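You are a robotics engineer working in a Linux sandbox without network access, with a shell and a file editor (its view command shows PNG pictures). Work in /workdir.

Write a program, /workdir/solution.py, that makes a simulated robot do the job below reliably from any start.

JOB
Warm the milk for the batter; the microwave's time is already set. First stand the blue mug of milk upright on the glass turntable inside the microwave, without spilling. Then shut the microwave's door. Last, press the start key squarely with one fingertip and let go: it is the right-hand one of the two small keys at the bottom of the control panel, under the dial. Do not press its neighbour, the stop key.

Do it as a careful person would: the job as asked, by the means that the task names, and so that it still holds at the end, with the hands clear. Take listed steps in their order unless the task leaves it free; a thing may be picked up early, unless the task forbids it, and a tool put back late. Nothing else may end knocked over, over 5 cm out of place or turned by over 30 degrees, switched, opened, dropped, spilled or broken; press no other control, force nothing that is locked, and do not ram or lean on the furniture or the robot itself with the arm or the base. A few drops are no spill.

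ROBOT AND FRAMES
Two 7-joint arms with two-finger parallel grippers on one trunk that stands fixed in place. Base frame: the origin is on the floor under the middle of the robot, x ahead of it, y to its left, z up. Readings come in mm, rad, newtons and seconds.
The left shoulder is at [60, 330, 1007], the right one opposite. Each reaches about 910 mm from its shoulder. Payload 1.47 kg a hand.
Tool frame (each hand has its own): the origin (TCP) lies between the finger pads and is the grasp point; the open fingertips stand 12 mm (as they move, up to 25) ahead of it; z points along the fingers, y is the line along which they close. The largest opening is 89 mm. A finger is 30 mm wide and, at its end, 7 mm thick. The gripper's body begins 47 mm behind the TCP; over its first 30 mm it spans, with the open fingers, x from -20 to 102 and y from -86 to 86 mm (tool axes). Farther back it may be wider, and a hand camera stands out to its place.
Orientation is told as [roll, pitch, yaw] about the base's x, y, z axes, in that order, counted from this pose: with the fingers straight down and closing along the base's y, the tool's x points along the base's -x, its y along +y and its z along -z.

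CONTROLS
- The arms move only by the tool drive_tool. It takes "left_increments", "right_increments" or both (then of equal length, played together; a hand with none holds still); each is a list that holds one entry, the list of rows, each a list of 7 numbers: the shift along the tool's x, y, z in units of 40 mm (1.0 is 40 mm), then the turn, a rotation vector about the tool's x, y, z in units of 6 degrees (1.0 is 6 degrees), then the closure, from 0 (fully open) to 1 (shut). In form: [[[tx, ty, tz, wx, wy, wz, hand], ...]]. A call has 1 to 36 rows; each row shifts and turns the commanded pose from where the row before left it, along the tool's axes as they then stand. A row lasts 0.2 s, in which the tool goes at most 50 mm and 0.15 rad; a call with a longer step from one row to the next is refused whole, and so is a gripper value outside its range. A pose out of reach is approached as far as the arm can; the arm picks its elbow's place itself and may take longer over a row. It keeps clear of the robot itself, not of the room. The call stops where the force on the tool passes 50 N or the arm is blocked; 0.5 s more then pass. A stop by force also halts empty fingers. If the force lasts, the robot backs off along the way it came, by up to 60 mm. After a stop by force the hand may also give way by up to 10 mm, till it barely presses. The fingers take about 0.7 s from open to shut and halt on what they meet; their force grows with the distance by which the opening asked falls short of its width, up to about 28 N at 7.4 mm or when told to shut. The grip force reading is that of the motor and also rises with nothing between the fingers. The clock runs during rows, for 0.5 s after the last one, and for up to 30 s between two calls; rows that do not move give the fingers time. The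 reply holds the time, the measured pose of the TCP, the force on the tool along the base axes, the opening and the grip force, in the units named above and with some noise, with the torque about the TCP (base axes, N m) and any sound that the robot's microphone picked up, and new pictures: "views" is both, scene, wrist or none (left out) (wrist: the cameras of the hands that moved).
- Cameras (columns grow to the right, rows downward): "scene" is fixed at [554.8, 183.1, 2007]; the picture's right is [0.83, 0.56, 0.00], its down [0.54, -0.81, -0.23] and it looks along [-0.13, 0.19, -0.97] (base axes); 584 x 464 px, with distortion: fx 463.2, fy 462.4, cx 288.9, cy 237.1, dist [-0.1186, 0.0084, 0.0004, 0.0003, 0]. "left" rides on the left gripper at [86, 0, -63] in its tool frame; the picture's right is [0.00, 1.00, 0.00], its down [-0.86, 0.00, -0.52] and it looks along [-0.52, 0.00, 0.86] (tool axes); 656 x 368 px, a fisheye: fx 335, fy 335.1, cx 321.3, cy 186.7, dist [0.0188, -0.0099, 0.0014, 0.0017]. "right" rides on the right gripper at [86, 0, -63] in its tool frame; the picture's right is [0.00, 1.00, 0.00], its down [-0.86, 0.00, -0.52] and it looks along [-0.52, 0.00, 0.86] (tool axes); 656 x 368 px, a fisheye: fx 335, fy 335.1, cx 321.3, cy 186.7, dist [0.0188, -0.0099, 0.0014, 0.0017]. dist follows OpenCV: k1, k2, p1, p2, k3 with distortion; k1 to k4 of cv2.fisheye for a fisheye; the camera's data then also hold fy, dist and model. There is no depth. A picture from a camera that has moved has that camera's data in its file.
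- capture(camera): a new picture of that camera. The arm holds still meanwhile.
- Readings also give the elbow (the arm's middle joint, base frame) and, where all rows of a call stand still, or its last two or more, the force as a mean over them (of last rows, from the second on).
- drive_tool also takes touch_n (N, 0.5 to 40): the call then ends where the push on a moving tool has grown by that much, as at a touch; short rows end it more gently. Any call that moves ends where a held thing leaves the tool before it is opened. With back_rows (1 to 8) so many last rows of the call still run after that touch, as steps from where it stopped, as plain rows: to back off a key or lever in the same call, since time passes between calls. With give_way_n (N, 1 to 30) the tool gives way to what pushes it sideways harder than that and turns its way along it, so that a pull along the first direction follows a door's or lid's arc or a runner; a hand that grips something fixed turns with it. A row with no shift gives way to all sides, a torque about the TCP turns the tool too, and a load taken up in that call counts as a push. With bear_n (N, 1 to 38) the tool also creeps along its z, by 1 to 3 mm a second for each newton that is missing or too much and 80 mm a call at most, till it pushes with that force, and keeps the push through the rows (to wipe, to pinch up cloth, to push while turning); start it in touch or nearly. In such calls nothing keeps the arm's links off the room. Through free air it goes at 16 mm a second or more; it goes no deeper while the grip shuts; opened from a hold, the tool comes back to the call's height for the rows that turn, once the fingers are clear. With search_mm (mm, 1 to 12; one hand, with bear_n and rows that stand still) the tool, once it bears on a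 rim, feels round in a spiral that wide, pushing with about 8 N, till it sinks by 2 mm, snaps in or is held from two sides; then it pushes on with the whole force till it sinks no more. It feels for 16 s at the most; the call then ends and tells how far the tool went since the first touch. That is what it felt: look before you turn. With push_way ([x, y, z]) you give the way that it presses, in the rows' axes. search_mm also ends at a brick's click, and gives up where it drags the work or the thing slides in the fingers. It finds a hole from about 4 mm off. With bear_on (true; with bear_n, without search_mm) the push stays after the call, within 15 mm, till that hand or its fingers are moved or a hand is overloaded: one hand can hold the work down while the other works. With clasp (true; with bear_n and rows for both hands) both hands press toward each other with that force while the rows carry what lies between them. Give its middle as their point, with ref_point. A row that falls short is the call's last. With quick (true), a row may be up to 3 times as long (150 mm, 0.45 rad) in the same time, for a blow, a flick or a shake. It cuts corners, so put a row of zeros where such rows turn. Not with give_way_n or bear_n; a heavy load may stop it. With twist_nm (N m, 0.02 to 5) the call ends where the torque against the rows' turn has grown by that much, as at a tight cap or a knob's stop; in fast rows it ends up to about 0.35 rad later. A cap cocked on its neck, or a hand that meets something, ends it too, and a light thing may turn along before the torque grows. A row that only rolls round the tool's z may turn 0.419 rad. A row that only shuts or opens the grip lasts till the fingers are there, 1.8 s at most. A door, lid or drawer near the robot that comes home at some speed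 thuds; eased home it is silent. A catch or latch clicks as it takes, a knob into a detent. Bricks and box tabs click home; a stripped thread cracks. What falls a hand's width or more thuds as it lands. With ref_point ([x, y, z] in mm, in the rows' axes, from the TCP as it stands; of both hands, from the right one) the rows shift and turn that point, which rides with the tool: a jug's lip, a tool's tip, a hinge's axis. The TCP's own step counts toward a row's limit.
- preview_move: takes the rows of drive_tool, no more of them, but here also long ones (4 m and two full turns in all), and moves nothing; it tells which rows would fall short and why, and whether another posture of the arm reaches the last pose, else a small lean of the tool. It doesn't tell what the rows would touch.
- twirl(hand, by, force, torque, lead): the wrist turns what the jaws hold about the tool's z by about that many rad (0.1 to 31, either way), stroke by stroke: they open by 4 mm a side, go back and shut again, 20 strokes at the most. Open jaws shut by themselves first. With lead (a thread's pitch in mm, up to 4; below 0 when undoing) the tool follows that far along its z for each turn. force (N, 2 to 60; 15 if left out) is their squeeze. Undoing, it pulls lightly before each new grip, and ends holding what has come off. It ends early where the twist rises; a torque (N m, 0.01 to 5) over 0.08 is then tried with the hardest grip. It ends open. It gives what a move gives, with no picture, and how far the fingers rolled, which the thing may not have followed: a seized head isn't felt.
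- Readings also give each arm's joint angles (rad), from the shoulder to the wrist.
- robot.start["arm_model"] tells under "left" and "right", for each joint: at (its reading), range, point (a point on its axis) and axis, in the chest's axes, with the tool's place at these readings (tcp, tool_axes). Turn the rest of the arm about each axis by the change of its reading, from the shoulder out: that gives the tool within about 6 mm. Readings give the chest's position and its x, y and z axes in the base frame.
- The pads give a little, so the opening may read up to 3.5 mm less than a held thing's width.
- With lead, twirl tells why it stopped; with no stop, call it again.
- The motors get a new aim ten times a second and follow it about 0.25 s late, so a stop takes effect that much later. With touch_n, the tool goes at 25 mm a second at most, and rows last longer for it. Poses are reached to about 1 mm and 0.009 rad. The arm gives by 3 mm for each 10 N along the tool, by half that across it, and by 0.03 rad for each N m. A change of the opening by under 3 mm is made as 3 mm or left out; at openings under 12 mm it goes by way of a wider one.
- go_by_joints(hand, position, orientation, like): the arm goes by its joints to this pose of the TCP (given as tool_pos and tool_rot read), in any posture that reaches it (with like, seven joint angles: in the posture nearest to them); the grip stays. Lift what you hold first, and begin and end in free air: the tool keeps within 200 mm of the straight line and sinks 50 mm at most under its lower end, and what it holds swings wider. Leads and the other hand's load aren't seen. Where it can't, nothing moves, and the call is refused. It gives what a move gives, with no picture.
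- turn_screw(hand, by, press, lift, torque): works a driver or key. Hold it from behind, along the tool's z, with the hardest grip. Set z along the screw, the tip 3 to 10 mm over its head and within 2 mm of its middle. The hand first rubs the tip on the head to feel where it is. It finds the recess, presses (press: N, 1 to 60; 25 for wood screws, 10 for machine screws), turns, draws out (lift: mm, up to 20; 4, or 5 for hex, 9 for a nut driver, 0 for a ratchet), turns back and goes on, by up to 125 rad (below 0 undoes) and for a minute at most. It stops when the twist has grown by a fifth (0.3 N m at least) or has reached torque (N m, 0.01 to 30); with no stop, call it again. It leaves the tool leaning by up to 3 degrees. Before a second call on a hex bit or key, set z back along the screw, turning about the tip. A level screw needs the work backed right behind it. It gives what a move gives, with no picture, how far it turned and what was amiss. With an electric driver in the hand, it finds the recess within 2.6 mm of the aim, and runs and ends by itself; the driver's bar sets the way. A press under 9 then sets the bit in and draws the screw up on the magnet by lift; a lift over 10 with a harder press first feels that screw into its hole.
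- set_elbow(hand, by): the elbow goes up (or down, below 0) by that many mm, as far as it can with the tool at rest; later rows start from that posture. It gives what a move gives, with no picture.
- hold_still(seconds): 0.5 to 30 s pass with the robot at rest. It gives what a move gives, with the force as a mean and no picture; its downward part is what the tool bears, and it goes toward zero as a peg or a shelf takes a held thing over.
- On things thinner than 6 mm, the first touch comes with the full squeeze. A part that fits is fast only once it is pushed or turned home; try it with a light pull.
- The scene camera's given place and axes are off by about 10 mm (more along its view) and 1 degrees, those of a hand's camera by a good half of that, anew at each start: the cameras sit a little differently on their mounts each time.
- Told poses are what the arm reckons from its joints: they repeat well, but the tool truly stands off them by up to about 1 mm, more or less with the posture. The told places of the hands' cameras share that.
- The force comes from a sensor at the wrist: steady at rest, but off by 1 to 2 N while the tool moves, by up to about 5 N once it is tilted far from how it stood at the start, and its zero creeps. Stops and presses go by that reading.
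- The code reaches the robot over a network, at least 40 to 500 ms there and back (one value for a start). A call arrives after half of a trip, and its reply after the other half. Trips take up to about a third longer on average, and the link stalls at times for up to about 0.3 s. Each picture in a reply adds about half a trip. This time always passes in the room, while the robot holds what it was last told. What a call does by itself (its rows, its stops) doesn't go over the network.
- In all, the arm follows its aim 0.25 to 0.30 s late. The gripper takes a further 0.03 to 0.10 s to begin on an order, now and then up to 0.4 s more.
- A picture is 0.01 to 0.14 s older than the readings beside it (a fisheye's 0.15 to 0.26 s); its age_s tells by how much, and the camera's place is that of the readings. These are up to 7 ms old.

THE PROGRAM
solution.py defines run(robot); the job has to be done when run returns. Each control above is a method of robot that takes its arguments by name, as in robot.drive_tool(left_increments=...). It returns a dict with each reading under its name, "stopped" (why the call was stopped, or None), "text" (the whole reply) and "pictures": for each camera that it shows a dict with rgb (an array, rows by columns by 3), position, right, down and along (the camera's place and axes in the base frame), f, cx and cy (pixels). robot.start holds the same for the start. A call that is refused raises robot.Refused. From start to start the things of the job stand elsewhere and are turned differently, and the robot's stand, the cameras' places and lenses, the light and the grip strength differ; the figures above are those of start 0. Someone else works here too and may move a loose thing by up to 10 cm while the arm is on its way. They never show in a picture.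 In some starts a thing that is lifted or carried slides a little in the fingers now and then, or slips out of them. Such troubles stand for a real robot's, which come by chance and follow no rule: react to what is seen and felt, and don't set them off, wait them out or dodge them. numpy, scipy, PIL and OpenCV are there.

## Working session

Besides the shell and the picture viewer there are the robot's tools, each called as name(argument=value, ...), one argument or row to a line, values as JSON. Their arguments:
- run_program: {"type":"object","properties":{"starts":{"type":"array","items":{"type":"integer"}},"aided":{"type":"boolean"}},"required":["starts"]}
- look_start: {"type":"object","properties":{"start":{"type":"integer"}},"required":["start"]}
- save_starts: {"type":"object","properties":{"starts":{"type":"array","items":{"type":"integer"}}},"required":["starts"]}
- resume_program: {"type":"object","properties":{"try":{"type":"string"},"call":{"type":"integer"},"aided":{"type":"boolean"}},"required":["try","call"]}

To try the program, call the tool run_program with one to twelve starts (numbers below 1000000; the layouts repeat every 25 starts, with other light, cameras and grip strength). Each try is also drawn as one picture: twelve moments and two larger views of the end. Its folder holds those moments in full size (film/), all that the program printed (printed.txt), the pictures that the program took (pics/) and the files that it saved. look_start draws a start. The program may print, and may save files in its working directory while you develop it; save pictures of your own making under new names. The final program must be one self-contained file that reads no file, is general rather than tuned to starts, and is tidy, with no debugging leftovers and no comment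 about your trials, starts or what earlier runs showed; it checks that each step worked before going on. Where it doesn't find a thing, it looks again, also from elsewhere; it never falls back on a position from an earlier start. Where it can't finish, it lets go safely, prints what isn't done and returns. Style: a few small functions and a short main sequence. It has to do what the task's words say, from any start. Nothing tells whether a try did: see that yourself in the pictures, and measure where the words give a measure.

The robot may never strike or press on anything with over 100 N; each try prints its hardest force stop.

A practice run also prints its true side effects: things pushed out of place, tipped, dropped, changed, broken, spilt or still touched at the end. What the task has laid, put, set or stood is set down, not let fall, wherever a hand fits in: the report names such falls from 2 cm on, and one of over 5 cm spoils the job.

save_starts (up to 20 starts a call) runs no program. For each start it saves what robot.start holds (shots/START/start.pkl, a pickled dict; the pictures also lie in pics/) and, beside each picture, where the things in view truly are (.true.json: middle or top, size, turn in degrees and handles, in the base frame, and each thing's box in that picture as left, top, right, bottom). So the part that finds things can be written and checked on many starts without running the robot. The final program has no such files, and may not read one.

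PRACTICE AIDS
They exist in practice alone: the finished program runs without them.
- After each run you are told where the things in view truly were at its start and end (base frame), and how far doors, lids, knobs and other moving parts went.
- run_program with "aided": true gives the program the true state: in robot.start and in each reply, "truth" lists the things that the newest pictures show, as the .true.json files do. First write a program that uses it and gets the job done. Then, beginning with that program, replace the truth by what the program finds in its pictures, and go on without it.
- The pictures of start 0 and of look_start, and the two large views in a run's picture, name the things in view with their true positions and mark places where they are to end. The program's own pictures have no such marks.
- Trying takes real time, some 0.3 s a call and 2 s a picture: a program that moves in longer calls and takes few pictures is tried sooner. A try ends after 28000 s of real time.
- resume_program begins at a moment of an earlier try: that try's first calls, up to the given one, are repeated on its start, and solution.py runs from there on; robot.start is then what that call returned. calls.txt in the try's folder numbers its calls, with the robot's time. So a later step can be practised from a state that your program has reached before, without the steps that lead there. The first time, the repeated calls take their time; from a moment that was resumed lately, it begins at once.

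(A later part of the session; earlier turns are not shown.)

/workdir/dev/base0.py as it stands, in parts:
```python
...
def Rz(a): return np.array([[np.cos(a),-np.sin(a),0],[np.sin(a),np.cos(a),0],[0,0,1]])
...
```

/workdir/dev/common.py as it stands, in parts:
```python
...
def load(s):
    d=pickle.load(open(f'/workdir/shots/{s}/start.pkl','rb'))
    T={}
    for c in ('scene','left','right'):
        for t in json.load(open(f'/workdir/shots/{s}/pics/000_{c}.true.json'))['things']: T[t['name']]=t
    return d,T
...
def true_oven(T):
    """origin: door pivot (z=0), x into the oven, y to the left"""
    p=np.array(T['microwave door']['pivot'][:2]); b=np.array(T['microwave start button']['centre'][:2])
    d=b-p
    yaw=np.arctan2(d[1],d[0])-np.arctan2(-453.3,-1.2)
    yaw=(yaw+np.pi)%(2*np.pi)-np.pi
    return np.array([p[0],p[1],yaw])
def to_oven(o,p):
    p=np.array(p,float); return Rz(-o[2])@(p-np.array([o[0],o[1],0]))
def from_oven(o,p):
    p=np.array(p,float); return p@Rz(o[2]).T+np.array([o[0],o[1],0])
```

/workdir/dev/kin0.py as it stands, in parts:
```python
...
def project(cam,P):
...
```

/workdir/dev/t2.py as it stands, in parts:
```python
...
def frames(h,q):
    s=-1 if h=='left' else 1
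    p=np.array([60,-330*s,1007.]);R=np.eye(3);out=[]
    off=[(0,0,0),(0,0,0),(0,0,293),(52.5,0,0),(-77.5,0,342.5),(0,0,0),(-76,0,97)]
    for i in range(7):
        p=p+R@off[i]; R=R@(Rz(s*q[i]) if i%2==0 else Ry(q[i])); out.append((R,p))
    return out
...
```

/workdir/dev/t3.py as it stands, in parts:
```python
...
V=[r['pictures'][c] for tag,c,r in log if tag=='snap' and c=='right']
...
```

run_program(
  starts=[23],
  aided=true,
)

```text
start 23: the program ran to its end; ended at 95 s after 33 calls; force stops 1, the hardest at 72 N; side effects: spilled 5 ml or g; something was spilt; picture: runs/005_start23/film.png
truly, at the start (base frame, mm): mug middle [648.0, -394.0, 957.0], turned -5.0 degrees; microwave plate top [906.0, 152.0, 962.0], turned -90.0 degrees; microwave door middle [525.0, 367.0, 1061.0], turned to 100.0 degrees (shut 0.0, open 100.0); microwave start button middle [709.0, -105.0, 959.0], slid to -0.0 (shut 0.0, open 2.0); microwave stop button middle [709.0, -61.0, 959.0], slid to -0.0 (shut 0.0, open 2.0); microwave time dial middle [700.0, -83.0, 1067.0], turned to 30.0 degrees (shut 0.0, open 330.0)
truly, at the end (base frame, mm): mug middle [690.0, -188.0, 957.0], turned -73.0 degrees; microwave plate top [906.0, 152.0, 962.0], turned -90.0 degrees; microwave door middle [525.0, 367.0, 1061.0], turned to 100.0 degrees (shut 0.0, open 100.0); microwave start button middle [709.0, -105.0, 959.0], slid to -0.0 (shut 0.0, open 2.0); microwave stop button middle [709.0, -61.0, 959.0], slid to -0.0 (shut 0.0, open 2.0); microwave time dial middle [700.0, -83.0, 1067.0], turned to 30.0 degrees (shut 0.0, open 330.0)
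truly, parts that move: microwave door turns from 0 (shut) to 100 (open) degrees: 100 at the start, 100 to 100 on the way, 100 at the end; microwave start button slides from 0 (shut) to 2 (open) mm: -0 at the start, -0 to -0 on the way, -0 at the end; microwave stop button slides from 0 (shut) to 2 (open) mm: -0 at the start, -0 to -0 on the way, -0 at the end; microwave time dial turns from 0 (shut) to 330 (open) degrees: 30 at the start, 30 to 30 on the way, 30 at the end; stand mixer head turns from 0 (shut) to 50 (open) degrees: -0 at the start, -0 to -0 on the way, -0 at the end; stand mixer beater turns from 0 (shut) to 180 (open) degrees: -0 at the start, -0 to -0 on the way, -0 at the end; top kitchen unit drawer slides from 0 (shut) to 475 (open) mm: 0 at the start, 0 to 0 on the way, 0 at the end; second kitchen unit drawer slides from 0 (shut) to 475 (open) mm: 0 at the start, 0 to 0 on the way, 0 at the end
 after the stop); the commanded pose is now the measured one
want [ 0.  -0.3  0.   1.6  0.   1.2  0. ] d [-0.003  0.002  0.003 -0.003  0.     0.004  0.   ] dt 2.6 step 1.47 ['stops so far: 1, the hardest at 72 N'] 
want [-0.281 -0.43  -0.918  1.02   1.253  1.291  0.427] d [ 0.044 -0.017  0.003 -0.008 -0.049 -0.019  0.013] dt 2.5 step 1.25 ['stops so far: 1, the hardest at 72 N'] 
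want [-0.133 -0.156  0.87   1.979 -1.989  1.158 -1.866] d [ 0.051  0.009 -0.041 -0.002 -0.002  0.011 -0.005] dt 4.7 step 3.19 ['stops so far: 1, the hardest at 72 N'] 
want [-0.133 -0.524  0.726  1.65  -0.801  0.114 -1.887] refused it found no way there; nothing moved
want [-1.101 -0.029  0.294  1.738 -0.465  1.493  1.923] d [ 0.302 -0.001 -0.297 -0.001 -0.008  0.004  0.006] dt 5.5 step 3.79 ['stops so far: 1, the hardest at 72 N'] 
want [-0.203 -0.05   0.377  1.467 -1.46   0.832  0.101] d [-0.041 -0.001  0.04  -0.001  0.004  0.001  0.002] dt 4.3 step 1.83 ['stops so far: 1, the hardest at 72 N'] 
want [-0.804 -0.214  0.779  2.121 -0.569  0.472 -0.713] d [ 0.041  0.008 -0.037  0.003 -0.024 -0.001  0.017] dt 2.0 step 0.89 ['stops so far: 1, the hardest at 72 N'] 
want [-0.349 -0.362 -0.217  2.068 -1.091  0.596 -1.664] d [ 0.007 -0.003 -0.006  0.002  0.002 -0.004 -0.01 ] dt 2.1 step 0.97 ['stops so far: 1, the hardest at 72 N'] 
want [ 0.032  0.087 -0.521  2.052 -1.766 -0.093 -1.399] d [-0.151 -0.01   0.156  0.004 -0.012  0.018  0.004] dt 2.5 step 0.69 ['stops so far: 1, the hardest at 72 N'] 
want [-0.579  0.096 -0.539  1.062 -0.382 -0.424 -1.637] d [ 0.034  0.007 -0.053 -0.006 -0.018 -0.004  0.031] dt 3.6 step 1.40 ['stops so far: 1, the hardest at 72 N'] 
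want [-0.371 -0.401  0.344  1.239  1.768 -0.024 -1.578] d [-0.011  0.     0.003  0.002  0.016  0.007 -0.009] dt 3.6 step 2.17 ['stops so far: 1, the hardest at 72 N'] 
want [-0.293  0.227 -0.119  2.146 -0.     0.121  0.481] d [-0.007  0.003  0.006 -0.006  0.01  -0.002 -0.015] dt 3.3 step 2.07 ['stops so far: 1, the hardest at 72 N'] 
want [ 0.292  0.249 -0.08   1.909 -0.01   0.37   1.143] d [-0.035  0.004  0.036 -0.003 -0.035 -0.     0.03 ] dt 1.8 step 0.68 ['stops so far: 1, the hardest at 72 N'] 
want [-0.637  0.034  0.422  2.118 -1.54   0.85   1.71 ] d [ 0.166 -0.001 -0.164  0.001  0.006  0.     0.002] dt 3.5 step 1.50 ['stops so far: 1, the hardest at 72 N'] 
want [ 0.249 -0.685  0.727  2.177  1.829 -0.543  1.891] d [ 0.004  0.004 -0.001 -0.001 -0.003 -0.007 -0.001] dt 4.7 step 3.36 ['stops so far: 1, the hardest at 72 N']
```

```bash
cd /workdir; cat $(ls -d runs/* | tail -1)/printed.txt | sed 's/  */ /g' | cut -c1-260 | head -19
```

```text
want [ 0. -0.3 0. 1.6 0. 1.2 -1. ] d [ 0.026 0. -0.021 0. -0.01 -0.001 0.009] dt 2.6 step 1.41 [] 
want [ 0. -0.3 0. 1.6 0. 0.2 0. ] d [-0.014 0.002 0.012 -0.005 0. 0.009 0. ] dt 2.2 step 1.00 [] 
want [ 0. -0.6 0. 2.2 0. -0.1 0. ] d [-0.009 0. 0.007 0.001 0.003 0.002 -0.003] dt 1.6 step 0.61 [] 
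want [ 0. -0.9 0. 2.5 0. -0.1 0. ] d [-0.007 -0.002 0.005 -0.001 0.003 0.006 -0.003] dt 1.5 step 0.30 [] 
want [ 0. -1.1 0. 2.7 0. -0.1 0. ] d [-0.005 0. 0.003 0. 0.003 0.002 -0.003] dt 1.2 step 0.20 [] 
want [ 0. -1.2 0. 2.9 0. -0.1 0. ] d [-0.005 0.003 0.007 0.006 0.007 -0.012 0. ] dt 1.3 step 0.20 [] 
want [-0.5 -0.6 0. 2.2 1. -0.5 0. ] d [-0.027 -0.004 0.012 0.001 -0.003 0.02 0.012] dt 2.2 step 0.99 [] 
want [-0.5 -0.6 0. 2.2 2. -0.5 -1. ] d [-0.004 0. 0.003 0.003 -0.002 0.004 0.005] dt 2.1 step 1.01 [] 
want [-0.5 -0.6 0. 2.2 2.8 -0.5 -2.8] d [ 0.079 -0.004 -0.021 0.015 -0.124 -0.015 0.135] dt 2.9 step 1.80 [] 
want [-0.5 -0.6 0. 2.2 2.8 -0.5 2.8] d [ 0.003 0.001 0.002 0.001 -0.011 -0.001 0.012] dt 7.1 step 5.46 [] 
want [-0.5 -0.3 0. 1.8 0. 0.01 0. ] d [-0.013 0. 0.014 -0.002 0.035 0.006 -0.033] dt 4.1 step 2.81 [] 
want [-0.5 0.01 0. 1.5 0. 0.01 0. ] d [-0.018 -0.001 0.021 0.003 0.021 -0.005 -0.021] dt 1.4 step 0.31 [] 
want [ 0.5 0.01 -1. 1.5 0. 0.01 0. ] d [-1.015 -0.003 1.017 0.001 -0.035 -0.003 0.028] dt 2.0 step 1.02 [] 
want [ 0.5 0.01 -1. 1.5 1. 0.01 -1. ] d [-1.034 -0.007 1.04 0.004 -0.031 -0.003 0.024] dt 2.2 step 1.03 [] 
want [-1.5 0.8 1. 1.5 0. -1.4 0. ] d [ 1.633 -0.516 -2.192 0.368 -2.663 2.526 -2.452] dt 5.1 step 1.41 [] 
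want [-1.5 1.3 1.5 2. 0. -1.2 0. ] d [ 0.003 -0.04 -0.037 0.002 -0.002 0.001 0.054] dt 4.8 step 2.69 [] 
want [-1.5 1.3 1.5 2.5 0. -0.5 0. ] d [-0.004 -0.049 0.001 -0.004 -0.012 0.017 0.04 ] dt 1.7 step 0.70 [] 
want [-1.5 0. 0. 0.3 0. 0. 0. ] d [ 0.111 0.654 1.473 1.927 -0.344 0.192 -0.401] dt 2.3 step 2.20 ['stops so far: 1, the hardest at 72 N', 'stopped (right hand): the force on the tool passed its limit at 72 N (the readings are from after the stop); the command
want [ 0. -0.3 0. 1.6 0. 1.2 0. ] d [-0.003 0.002 0.003 -0.003 0. 0.004 0. ] dt 2.6 step 1.47 ['stops so far: 1, the hardest at 72 N'] 
```

```bash
cd /workdir/dev; cat > t5.py <<'E'
from t3 import *
cam=V[6]
im=cam['rgb'][230:368,100:560,::-1]; k=4
im=cv2.resize((255*(im/255.)**.55).astype(np.uint8),None,fx=k,fy=k,interpolation=cv2.INTER_CUBIC)
c=dict(cam); c['position']=np.array([86,0,-63.]); c['right']=np.array([0,1.,0]); c['down']=np.array([-.855,0,-.5186]); c['along']=np.array([-.5186,0,.855])
for s in(1,-1):
    for a,b in [((15,44.4,12),(-15,44.4,12)),((15,44.4,12),(15,51.4,12)),((15,51.4,12),(15,51.4,-25)),((15,44.4,12),(15,44.4,-25)),((-15,44.4,12),(-15,44.4,-25))]:
        P=np.linspace(a,b,10)*[1,s,1]
        for u in (project(c,P)+.5-[100,230])*k: cv2.circle(im,tuple(u.astype(int)),1,(0,0,255),-1)
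m=cv2.resize(cam['rgb'][90:280,300:480,::-1],None,fx=4,fy=4,interpolation=cv2.INTER_CUBIC)
d,T=load(24); m2=cv2.resize(d['pictures']['scene']['rgb'][345:440,315:410,::-1],None,fx=8,fy=8,interpolation=cv2.INTER_CUBIC)
b=np.hstack([m,m2]); b=np.pad(b,((0,0),(0,im.shape[1]-b.shape[1]),(0,0)))
cv2.imwrite('z.png',np.vstack([im,b]))
print(cam['position'],cam['along'].tolist(),cam['f'],cam['cx'],cam['cy'])
E
python3 t5.py
```

```text
[ 472.  -350.9 1129.3] [0.6901, -0.0016, -0.7237] 335.0 321.3 186.7
```

View /workdir/dev/z.png

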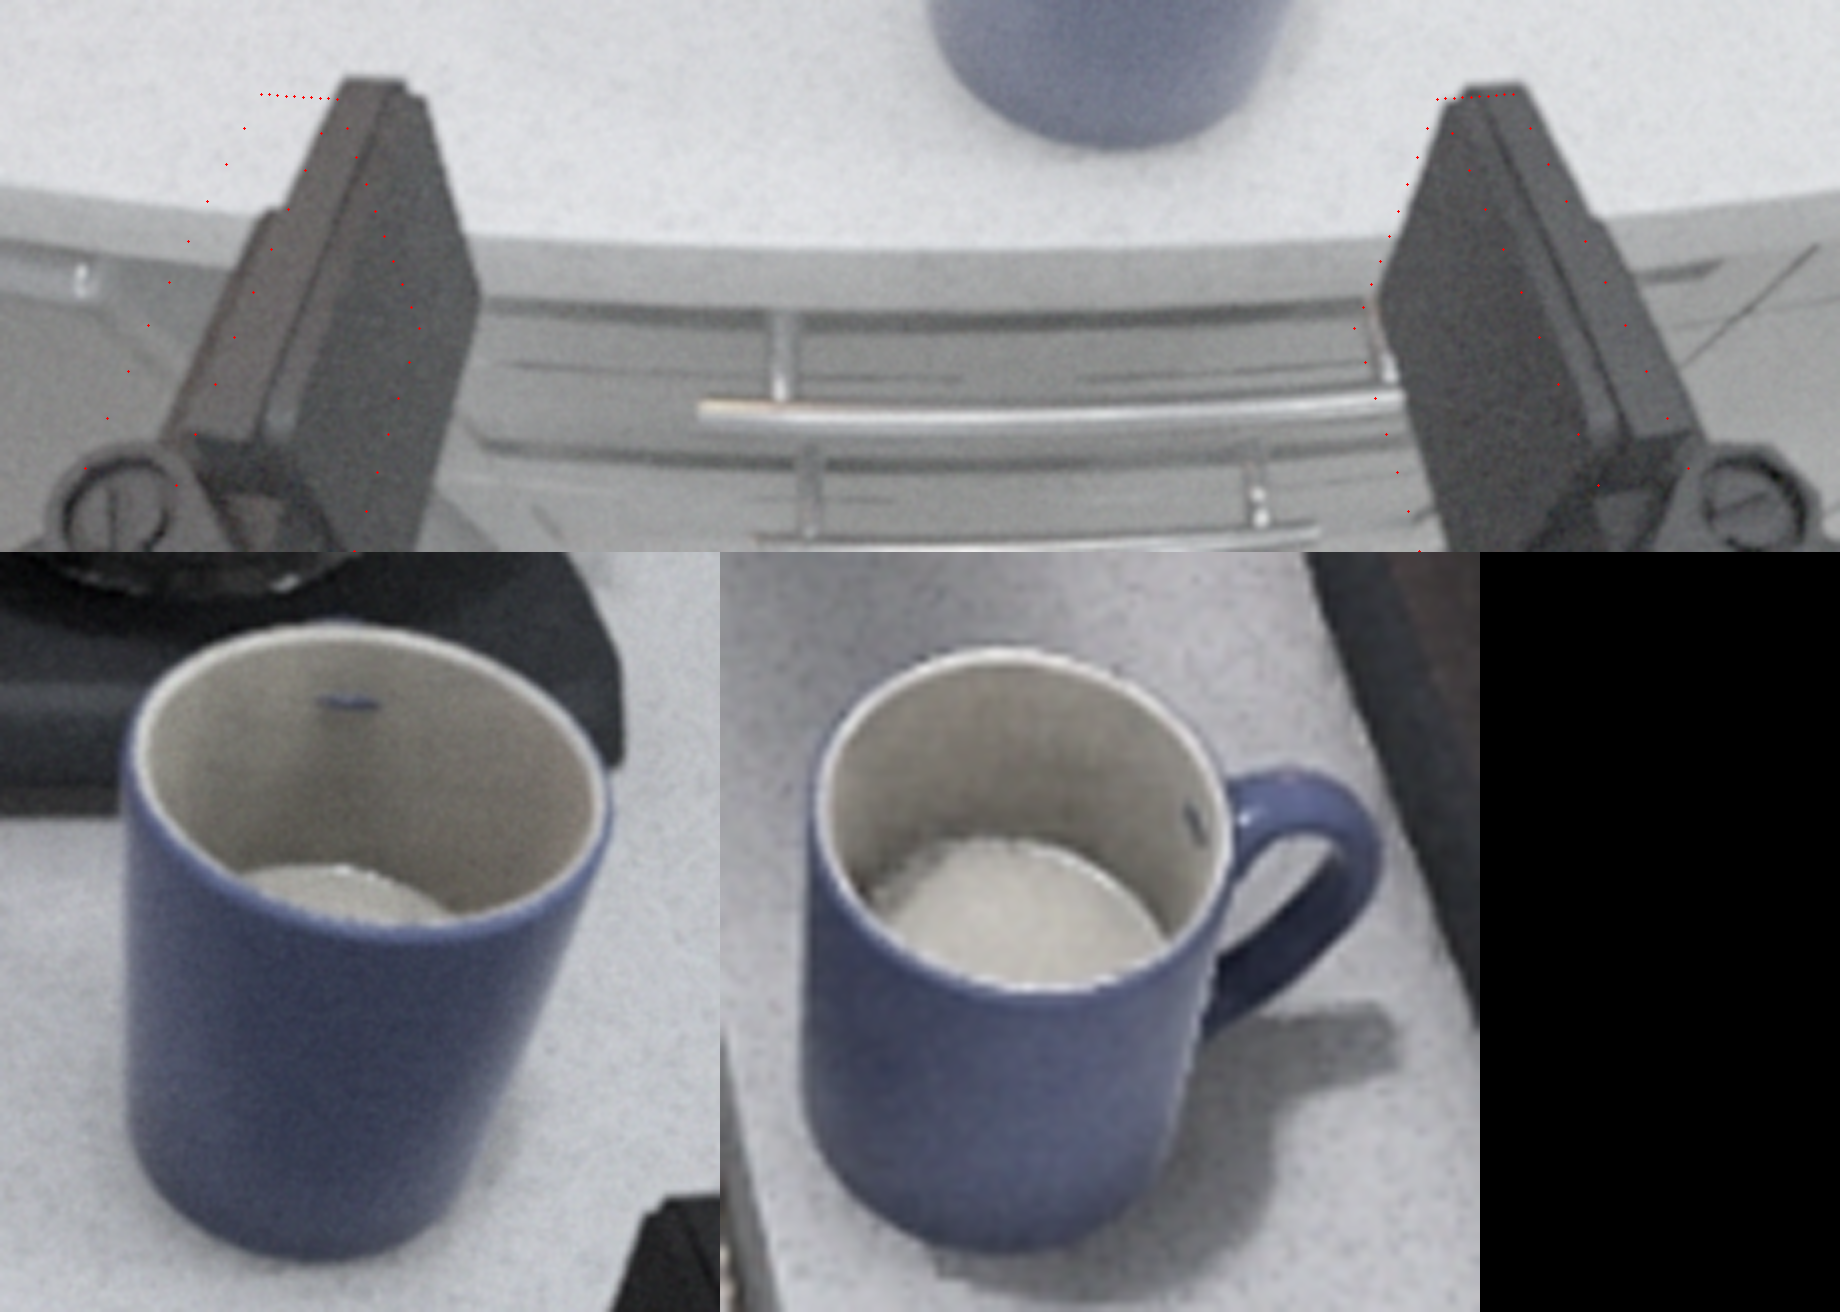

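```bash
cd /workdir/dev; cat > fitdims.py <<'E'
from t3 import *
from scipy.optimize import least_squares
from scipy import ndimage as ndi
import sys
D=dict(xm=30,xp=1,fl=-16,fr=-373,fb=932,ft=1182,ml=-30,mr=-360,mb=947,mt=1165,pl=-380,pr=-483,pb=924,pt=1192,bl=-12,xb=380,R=154,dr=376,d0=0,dt=30,db=926,dz=1192,ce=-135,dialr=20,dialx=-21,
  fy=44.4,fx=15,fz=12,fo=51.4,cl=-5)
def seg(a,b,n=8): 
    a,b=np.array(a,float),np.array(b,float); t=np.linspace(.08,.92,n)[:,None]; return a+(b-a)*t,np.tile((b-a)/np.linalg.norm(b-a),(n,1))
def model(D,kind):
    g=type('o',(),D); E={}
    E['ft']=seg((g.xm,g.fl,g.ft),(g.xm,g.fr,g.ft));E['fb']=seg((g.xm,g.fl,g.fb),(g.xm,g.fr,g.fb));E['fl']=seg((g.xm,g.fl,g.fb),(g.xm,g.fl,g.ft))
    if kind=='w':
        E['mt']=seg((g.xm,g.ml,g.mt),(g.xm,g.mr,g.mt));E['mb']=seg((g.xm,g.ml,g.mb),(g.xm,g.mr,g.mb));E['ml']=seg((g.xm,g.ml,g.mb),(g.xm,g.ml,g.mt));E['mr']=seg((g.xm,g.mr,g.mb),(g.xm,g.mr,g.mt))
        a=np.linspace(0,6.28,24,endpoint=False);c,s=np.cos(a),np.sin(a)
        E['tt']=(np.c_[195+g.R*c,-195+g.R*s,962+0*a],np.c_[-s,c,0*a])
        E['dial']=(np.c_[g.dialx+0*a,-431.5+g.dialr*c,1067+g.dialr*s],np.c_[0*a,-s,c])
    E['pl']=seg((g.xp,g.pl,g.pb),(g.xp,g.pl,g.pt));E['pr']=seg((g.xp,g.pr,g.pb),(g.xp,g.pr,g.pt));E['pb']=seg((g.xp,g.pl,g.pb),(g.xp,g.pr,g.pb))
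    E['tl']=seg((g.xm,g.bl,g.pt),(g.xb,g.bl,g.pt));E['tr']=seg((g.xm,g.pr,g.pt),(g.xb,g.pr,g.pt));E['tb']=seg((g.xb,g.bl,g.pt),(g.xb,g.pr,g.pt));E['br']=seg((g.xm,g.pr,g.pb),(g.xb,g.pr,g.pb))
    E['ce']=seg((g.ce,-20,910),(g.ce,-900,910),16)
    R=Rz(np.radians(-100))
    for n,a,b in [('dto',(0,-g.d0,g.dz),(0,-g.dr,g.dz)),('dbi',(g.dt,-g.d0,g.db),(g.dt,-g.dr,g.db)),('dei',(g.dt,-g.dr,g.db),(g.dt,-g.dr,g.dz)),('dhi',(g.dt,-g.d0,g.db),(g.dt,-g.d0,g.dz))]:
        E[n]=seg(R@a,R@b)
    return E
def fingers(D):
    g=type('o',(),D);E={}
    for s in(1,-1):
        E['a%d'%s]=seg((g.fx,s*g.fy,g.fz),(-g.fx,s*g.fy,g.fz));E['b%d'%s]=seg((-g.fx,s*g.fy,g.fz),(-g.fx,s*g.fy,-15))
        E['c%d'%s]=seg((g.fx,s*(g.fy+2),g.fz),(g.fx,s*g.fo,g.fz),4);E['d%d'%s]=seg((g.fx,s*g.fo,g.fz),(g.fx,s*g.fo,1))
    return E
def corrected(cam,m):
    c=dict(cam);A=np.array([cam['right'],cam['down'],cam['along']]).T
    B=A@Rot.from_rotvec(np.radians(m[3:])).as_matrix()
    c['position']=cam['position']+A@m[:3];c['right'],c['down'],c['along']=B.T;return c
def hidden(P,eye,D):
    g=type('o',(),D); out=np.zeros(len(P),bool)
    for R,lo,hi in [(np.eye(3),(g.xp,g.pr,g.pb),(g.xb,g.pl,g.pt)),(np.eye(3),(g.xm,g.pr,g.mt),(g.xb,g.bl,g.pt)),(np.eye(3),(g.xm,g.ml,g.pb),(g.xb,g.bl,g.pt)),(np.eye(3),(g.xm,g.pr,g.pb),(g.xb,g.mr,g.pt)),(Rz(np.radians(-100)),(0,-g.dr,g.db),(g.dt,0,g.dz))]:
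        p=P@R;d=eye@R-p;lo=np.array(lo)+1.5;hi=np.array(hi)-1.5
        t0=(lo-p)/d;t1=(hi-p)/d;a=np.minimum(t0,t1).max(1);b=np.maximum(t0,t1).min(1);out|=(b>np.maximum(a,0))&(a<1)
    return out
TOOLCAM=dict(position=np.array([86,0,-63.]),right=np.array([0,1.,0]),down=np.array([-.8552,0,-.5184]),along=np.array([-.5184,0,.8552]))
def search(gray,cam,P,Tn,reach):
    u=project(cam,P);t=project(cam,P+Tn)-u;t/=np.linalg.norm(t,axis=1)[:,None];n=t[:,::-1]*[1,-1]
    s=np.arange(-reach-1,reach+1.01,.25)
    pts=u[:,None,None]+n[:,None,None]*s[None,:,None,None]+t[:,None,None]*np.array([-2,-1,0,1,2])[None,None,:,None]
    v=ndi.map_coordinates(gray,[pts[...,1],pts[...,0]],order=1,cval=np.nan).mean(2)
    gr=np.abs(v[:,8:]-v[:,:-8]);ok=np.isfinite(gr).all(1);gr=np.nan_to_num(gr);i=gr.argmax(1)
    ok&=(gr.max(1)>8)&(i>0)&(i<gr.shape[1]-1)
    return u+n*s[4:-4][i][:,None],n,ok
views=[]
for v in V: views.append(dict(cam=v,o=o,kind='w',m=0))
for i,s in enumerate(range(25)):
    d,T=load(s); views.append(dict(cam=d['pictures']['scene'],o=true_oven(T),kind='s',m=i+1))
for v in views: v['gray']=ndi.gaussian_filter(v['cam']['rgb'].mean(2),.6)
views.append(dict(cam={**V[6],**TOOLCAM},kind='f',m=0,gray=views[6]['gray']))
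M=np.zeros((26,6));M[0,0]=-3.5;keys=list(D);D0=dict(D)
def pts(v,D):
    E=fingers(D) if v['kind']=='f' else model(D,v['kind'])
    P=np.vstack([e[0] for e in E.values()]);Tn=np.vstack([e[1] for e in E.values()]);names=sum([[k]*len(e[0]) for k,e in E.items()],[])
    if v['kind']=='f': return P,Tn,P,names
    return from_oven(v['o'],P),Tn@Rz(v['o'][2]).T,P,names
for it,reach in enumerate([9,7,5,4,3,2,2]):
    for v in views:
        P,Tn,Pl,names=pts(v,D);c=corrected(v['cam'],M[v['m']])
        v['tg'],v['n'],ok=search(v['gray'],c,P,Tn,reach)
        if v['kind']!='f': ok&=~hidden(Pl,to_oven(v['o'],c['position']),D)
        v['ok']=ok
    def rv(v,D,m): return ((project(corrected(v['cam'],m),pts(v,D)[0])-v['tg'])*v['n']).sum(1)[v['ok']]
    for rep in range(2):
        nD=len(keys);N=nD+26*6;H=np.zeros((N,N));b=np.zeros(N)
        for v in views:
            m=M[v['m']];r=rv(v,D,m);J=np.zeros((len(r),N))
            for j,k in enumerate(keys):
                if it>=1: J[:,j]=(rv(v,{**D,k:D[k]+.1},m)-r)/.1
            for j in range(6): J[:,nD+6*v['m']+j]=(rv(v,D,m+np.eye(6)[j]*.01)-r)/.01
            w=1/(1+(r/(reach*.3))**2);H+=J.T@(J*w[:,None]);b+=J.T@(w*r)
        sig=np.r_[[1 if k in('fy','fx') else 30 for k in keys],[4,4,4,.5,.5,.5],np.tile([10,10,15,1,1,1],25)]
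        x=np.r_[[D[k]-D0[k] for k in keys],M.ravel()]
        dx=-np.linalg.solve(H+np.diag(1/sig**2),b+x/sig**2)
        for j,k in enumerate(keys): D[k]+=dx[j]
        M+=dx[nD:].reshape(26,6)
print({k:round(float(v),1) for k,v in D.items()});print(M[0].round(2).tolist(),M[1:].std(0),M[1:].mean(0))
pickle.dump((D,M),open('dims.pkl','wb'))
ims=[]
for i in (0,1,8,9+1,9+14,9+19):
    v=views[i];c=corrected(v['cam'],M[v['m']]);im=cv2.resize(v['cam']['rgb'][...,::-1],None,fx=1.4,fy=1.4,interpolation=cv2.INTER_CUBIC);im=(255*(im/255.)**.7).astype(np.uint8)
    for u,ok in zip(project(c,pts(v,D)[0]),v['ok']): cv2.circle(im,tuple(((u+.5)*1.4).astype(int)),1,(0,255,0) if ok else (0,0,255),-1)
    ims.append(np.pad(im,((0,650-im.shape[0]),(0,920-im.shape[1]),(0,0))))
cv2.imwrite('z.png',np.vstack([np.hstack(ims[i:i+2]) for i in(0,2,4)]))
E
time python3 fitdims.py
```

```text
{'xm': 31.5, 'xp': 1.6, 'fl': -8.7, 'fr': -395.1, 'fb': 932.1, 'ft': 1186.6, 'ml': -27.5, 'mr': -364.8, 'mb': 950.3, 'mt': 1171.9, 'pl': -376.0, 'pr': -485.6, 'pb': 925.1, 'pt': 1197.4, 'bl': 1.5, 'xb': 384.6, 'R': 150.8, 'dr': 371.9, 'd0': -0.8, 'dt': 27.2, 'db': 924.5, 'dz': 1195.8, 'ce': -136.7, 'dialr': 20.1, 'dialx': -21.7, 'fy': 44.9, 'fx': 14.8, 'fz': 10.1, 'fo': 52.4, 'cl': -5.0}
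[-4.65, 1.11, -10.51, 0.13, -0.03, -0.38] [ 5.6  5.7 14.2  0.6  0.5  0.6] [-0.2 -2.  -3.3 -0.  -0.   0.1]
real	0m14.997s
user	0m26.453s
sys	0m0.479s
```

View /workdir/dev/z.png

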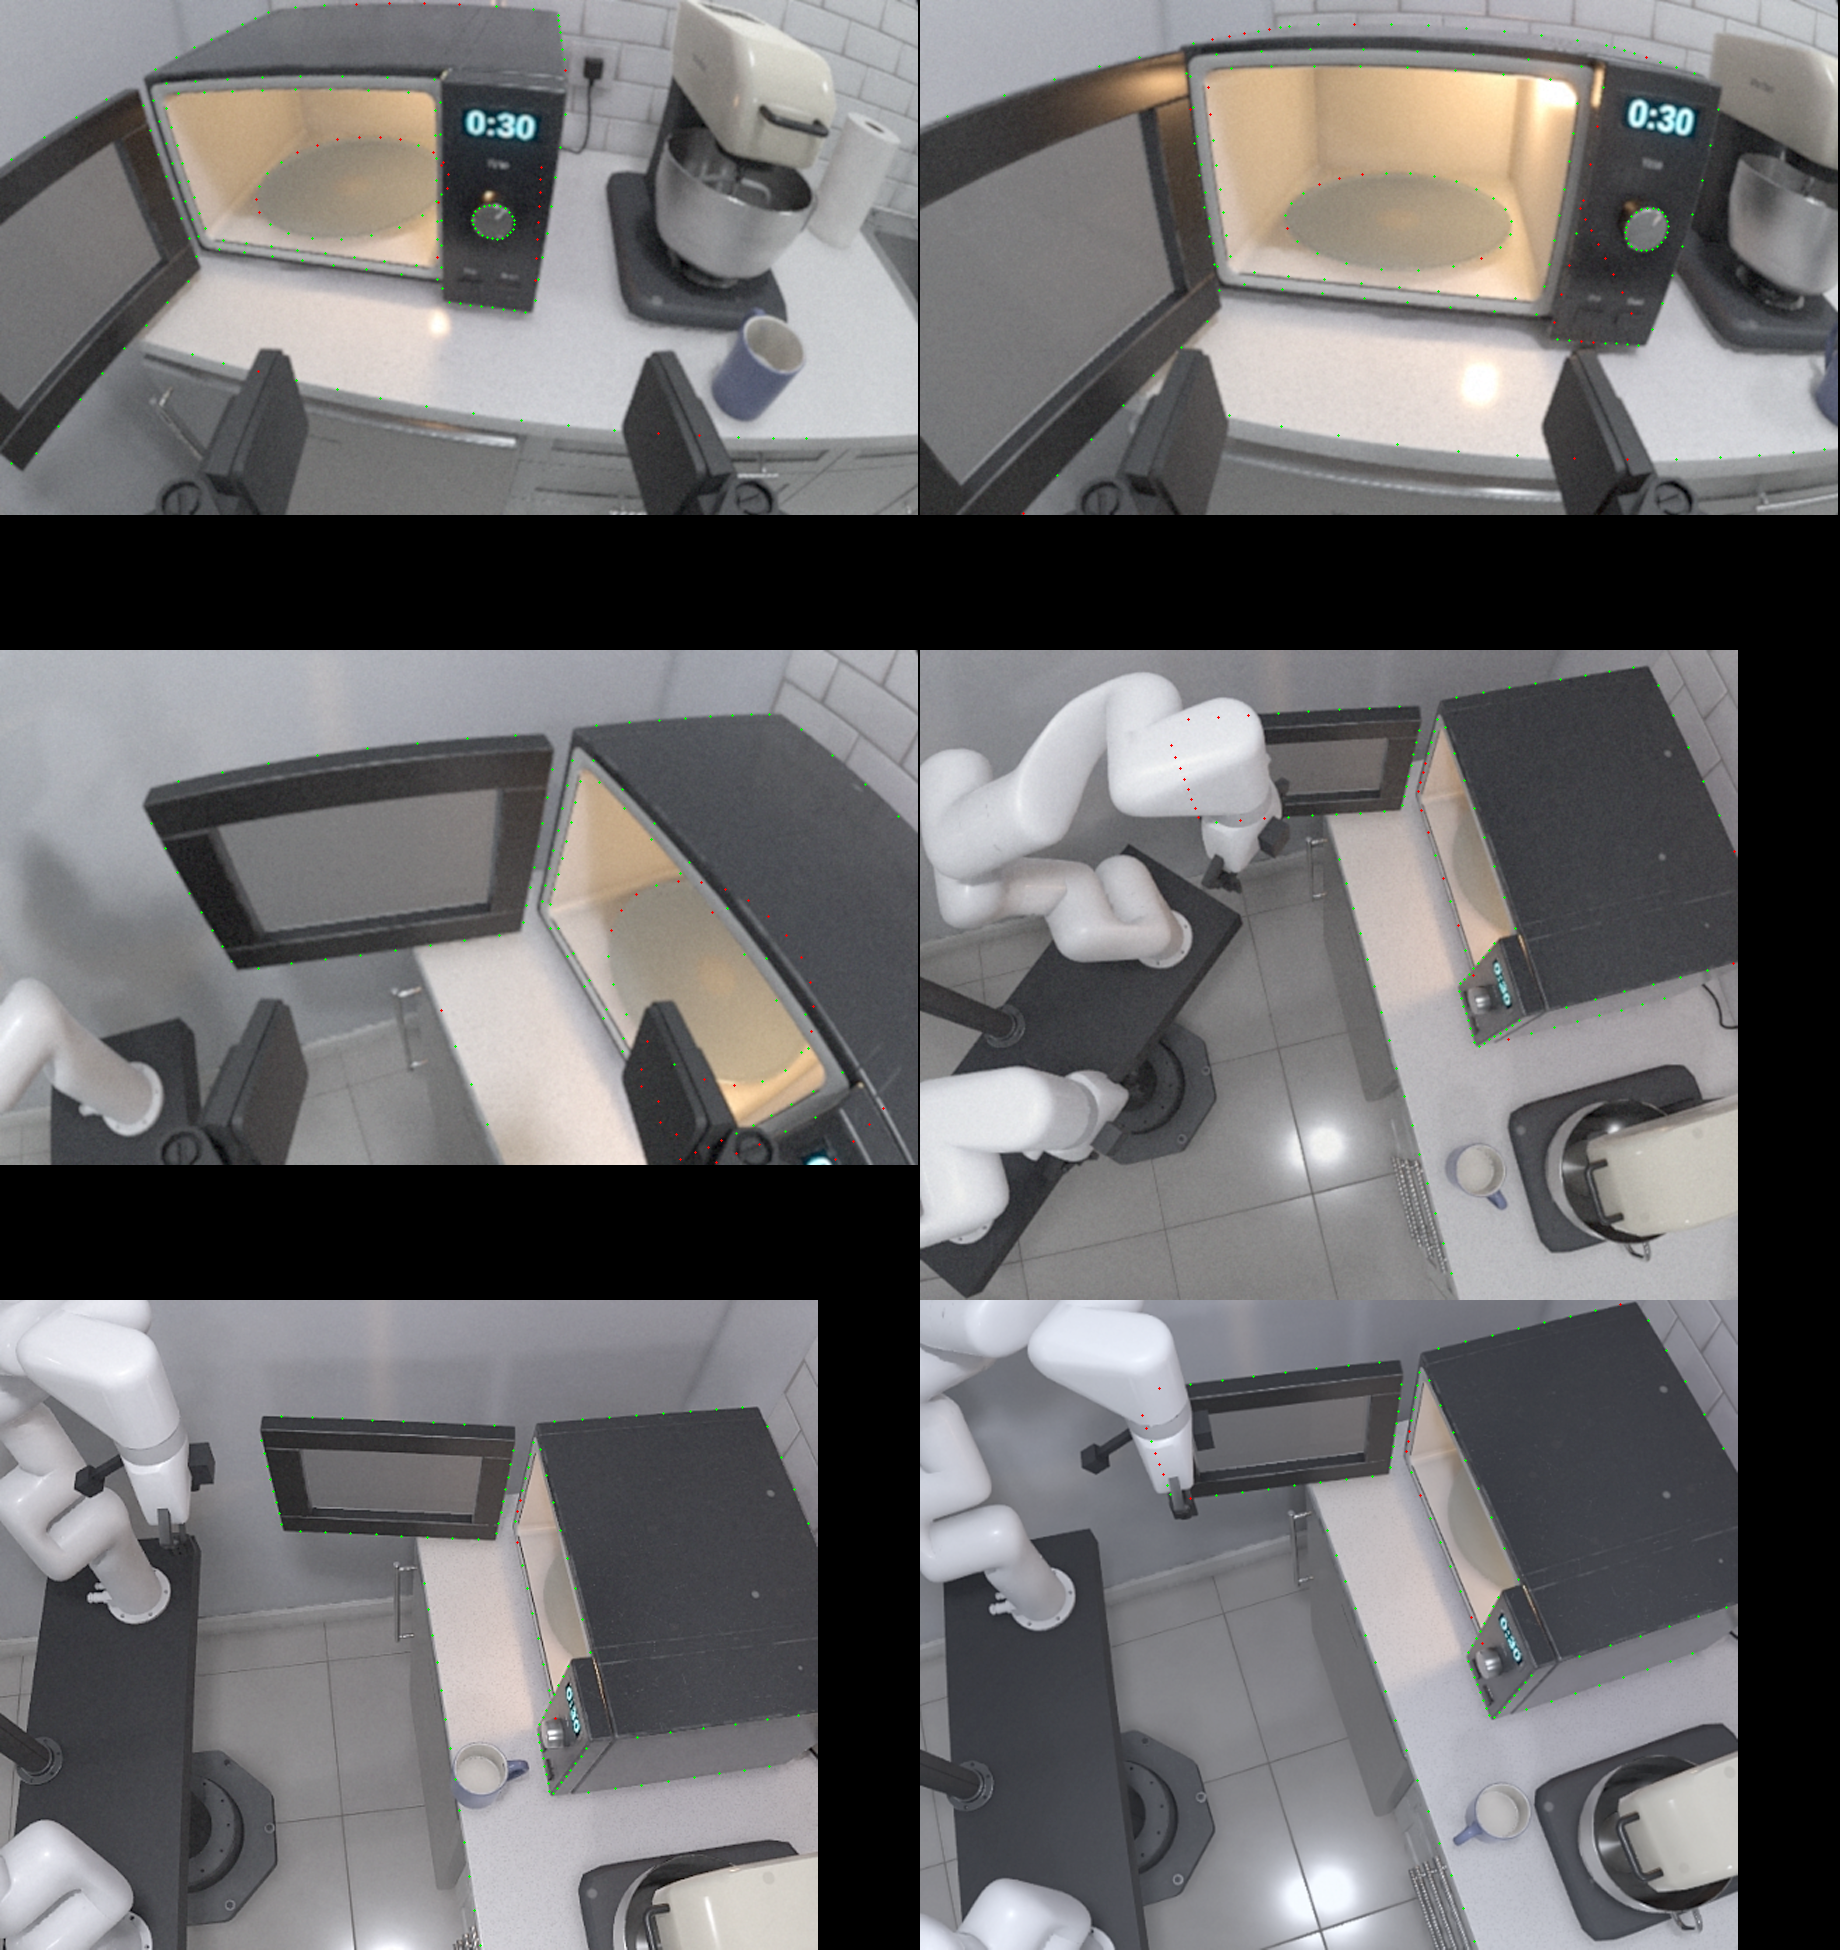

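```bash
cd /workdir/dev; cat > t6.py <<'E'
from t3 import *
from t2 import frames
D,M=pickle.load(open('dims.pkl','rb'))
def corrected(cam,m):
    c=dict(cam);A=np.array([cam['right'],cam['down'],cam['along']]).T
    B=A@Rot.from_rotvec(np.radians(m[3:])).as_matrix()
    c['position']=cam['position']+A@m[:3];c['right'],c['down'],c['along']=B.T;return c
CAPS=[(0,(0,0,-260),(0,0,0),46),(0,(0,0,0),(0,60,0),44),
(1,(0,68,0),(0,68,120),40),(1,(0,68,125),(0,0,130),44),(1,(0,0,130),(0,0,200),42),
(2,(0,0,-90),(52,40,0),44),(2,(52,40,0),(52,-65,0),40),
(3,(0,-72,0),(-77,-66,68),36),(3,(-77,-66,68),(-77,0,70),40),(3,(-77,0,70),(-77,0,200),42),
(4,(0,0,-140),(0,-58,-65),34),(4,(0,-58,-65),(0,-55,0),34),(4,(0,-52,0),(0,20,0),39),
(5,(0,15,0),(-76,0,0),40),(5,(-76,0,0),(-76,0,100),39)]
def boxdraw(im,c,k,lo,hi,f,col):
    for i in range(3):
        for a in(0,1):
            for b in(0,1):
                p=np.array([lo,hi],float);A=p[0].copy();B=p[1].copy()
                j,l=(i+1)%3,(i+2)%3;A[j]=B[j]=p[a,j];A[l]=B[l]=p[b,l]
                P=f(np.linspace(A,B,30));P=P[(P-c['position'])@c['along']>.6*np.linalg.norm(P-c['position'],axis=1)]
                if len(P)>1: cv2.polylines(im,[((project(c,P)+.5)*k).astype(np.int32)],False,col,1)
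ims=[]
for s in (19,23,24,17):
    d,T=load(s);o=true_oven(T);c=corrected(d['pictures']['scene'],M[s+1]);k=1.65
    im=cv2.resize(c['rgb'][...,::-1],None,fx=k,fy=k,interpolation=cv2.INTER_CUBIC);im=(255*(im/255.)**.75).astype(np.uint8)
    def caps(list_,col):
        m=np.zeros(im.shape[:2],np.uint8)
        for a,b,r in list_:
            for p in np.linspace(a,b,25):
                z=(p-c['position'])@c['along']
                if z>100: cv2.circle(m,tuple(((project(c,p)+.5)*k).astype(int)),int(r*c['f']/z*k),255,-1)
        cv2.drawContours(im,cv2.findContours(m,cv2.RETR_LIST,cv2.CHAIN_APPROX_NONE)[0],-1,col,1)
    for h in('left','right'):
        F=frames(h,d[h+'_joint angles']);sg=np.array([1,1 if h=='right' else -1,1])
        caps([(F[i][1]+F[i][0]@(a*sg),F[i][1]+F[i][0]@(b*sg),r) for i,a,b,r in CAPS],(0,0,255))
        R=F[6][0]@Rz(np.pi);p=F[6][1]+R[:,2]*149.8
        boxdraw(im,c,k,(-62,-22,-135),(-35,22,-85),lambda P:P@R.T+p,(0,255,0))
    caps([(np.array([-100,0,740.]),np.array([-190,0,1500.]),35)],(255,0,0))
    boxdraw(im,c,k,(-140,-430,700),(150,430,740),lambda P:P,(255,0,0))
    f=lambda P:from_oven(o,P)
    boxdraw(im,c,k,(-1500,300,0),(450,301,1300),f,(0,255,255))
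    boxdraw(im,c,k,(13,-850,910),(363,-595,945),f,(0,255,0))
    boxdraw(im,c,k,(18,-860,945),(218,-622,1101),f,(0,255,0))
    boxdraw(im,c,k,(15,-785,1135),(380,-660,1260),f,(0,255,0))
    ims.append(im)
cv2.imwrite('z.png',np.vstack([np.hstack(ims[i:i+2]) for i in(0,2)]))
E
python3 t6.py
```

```text
(no output)
```

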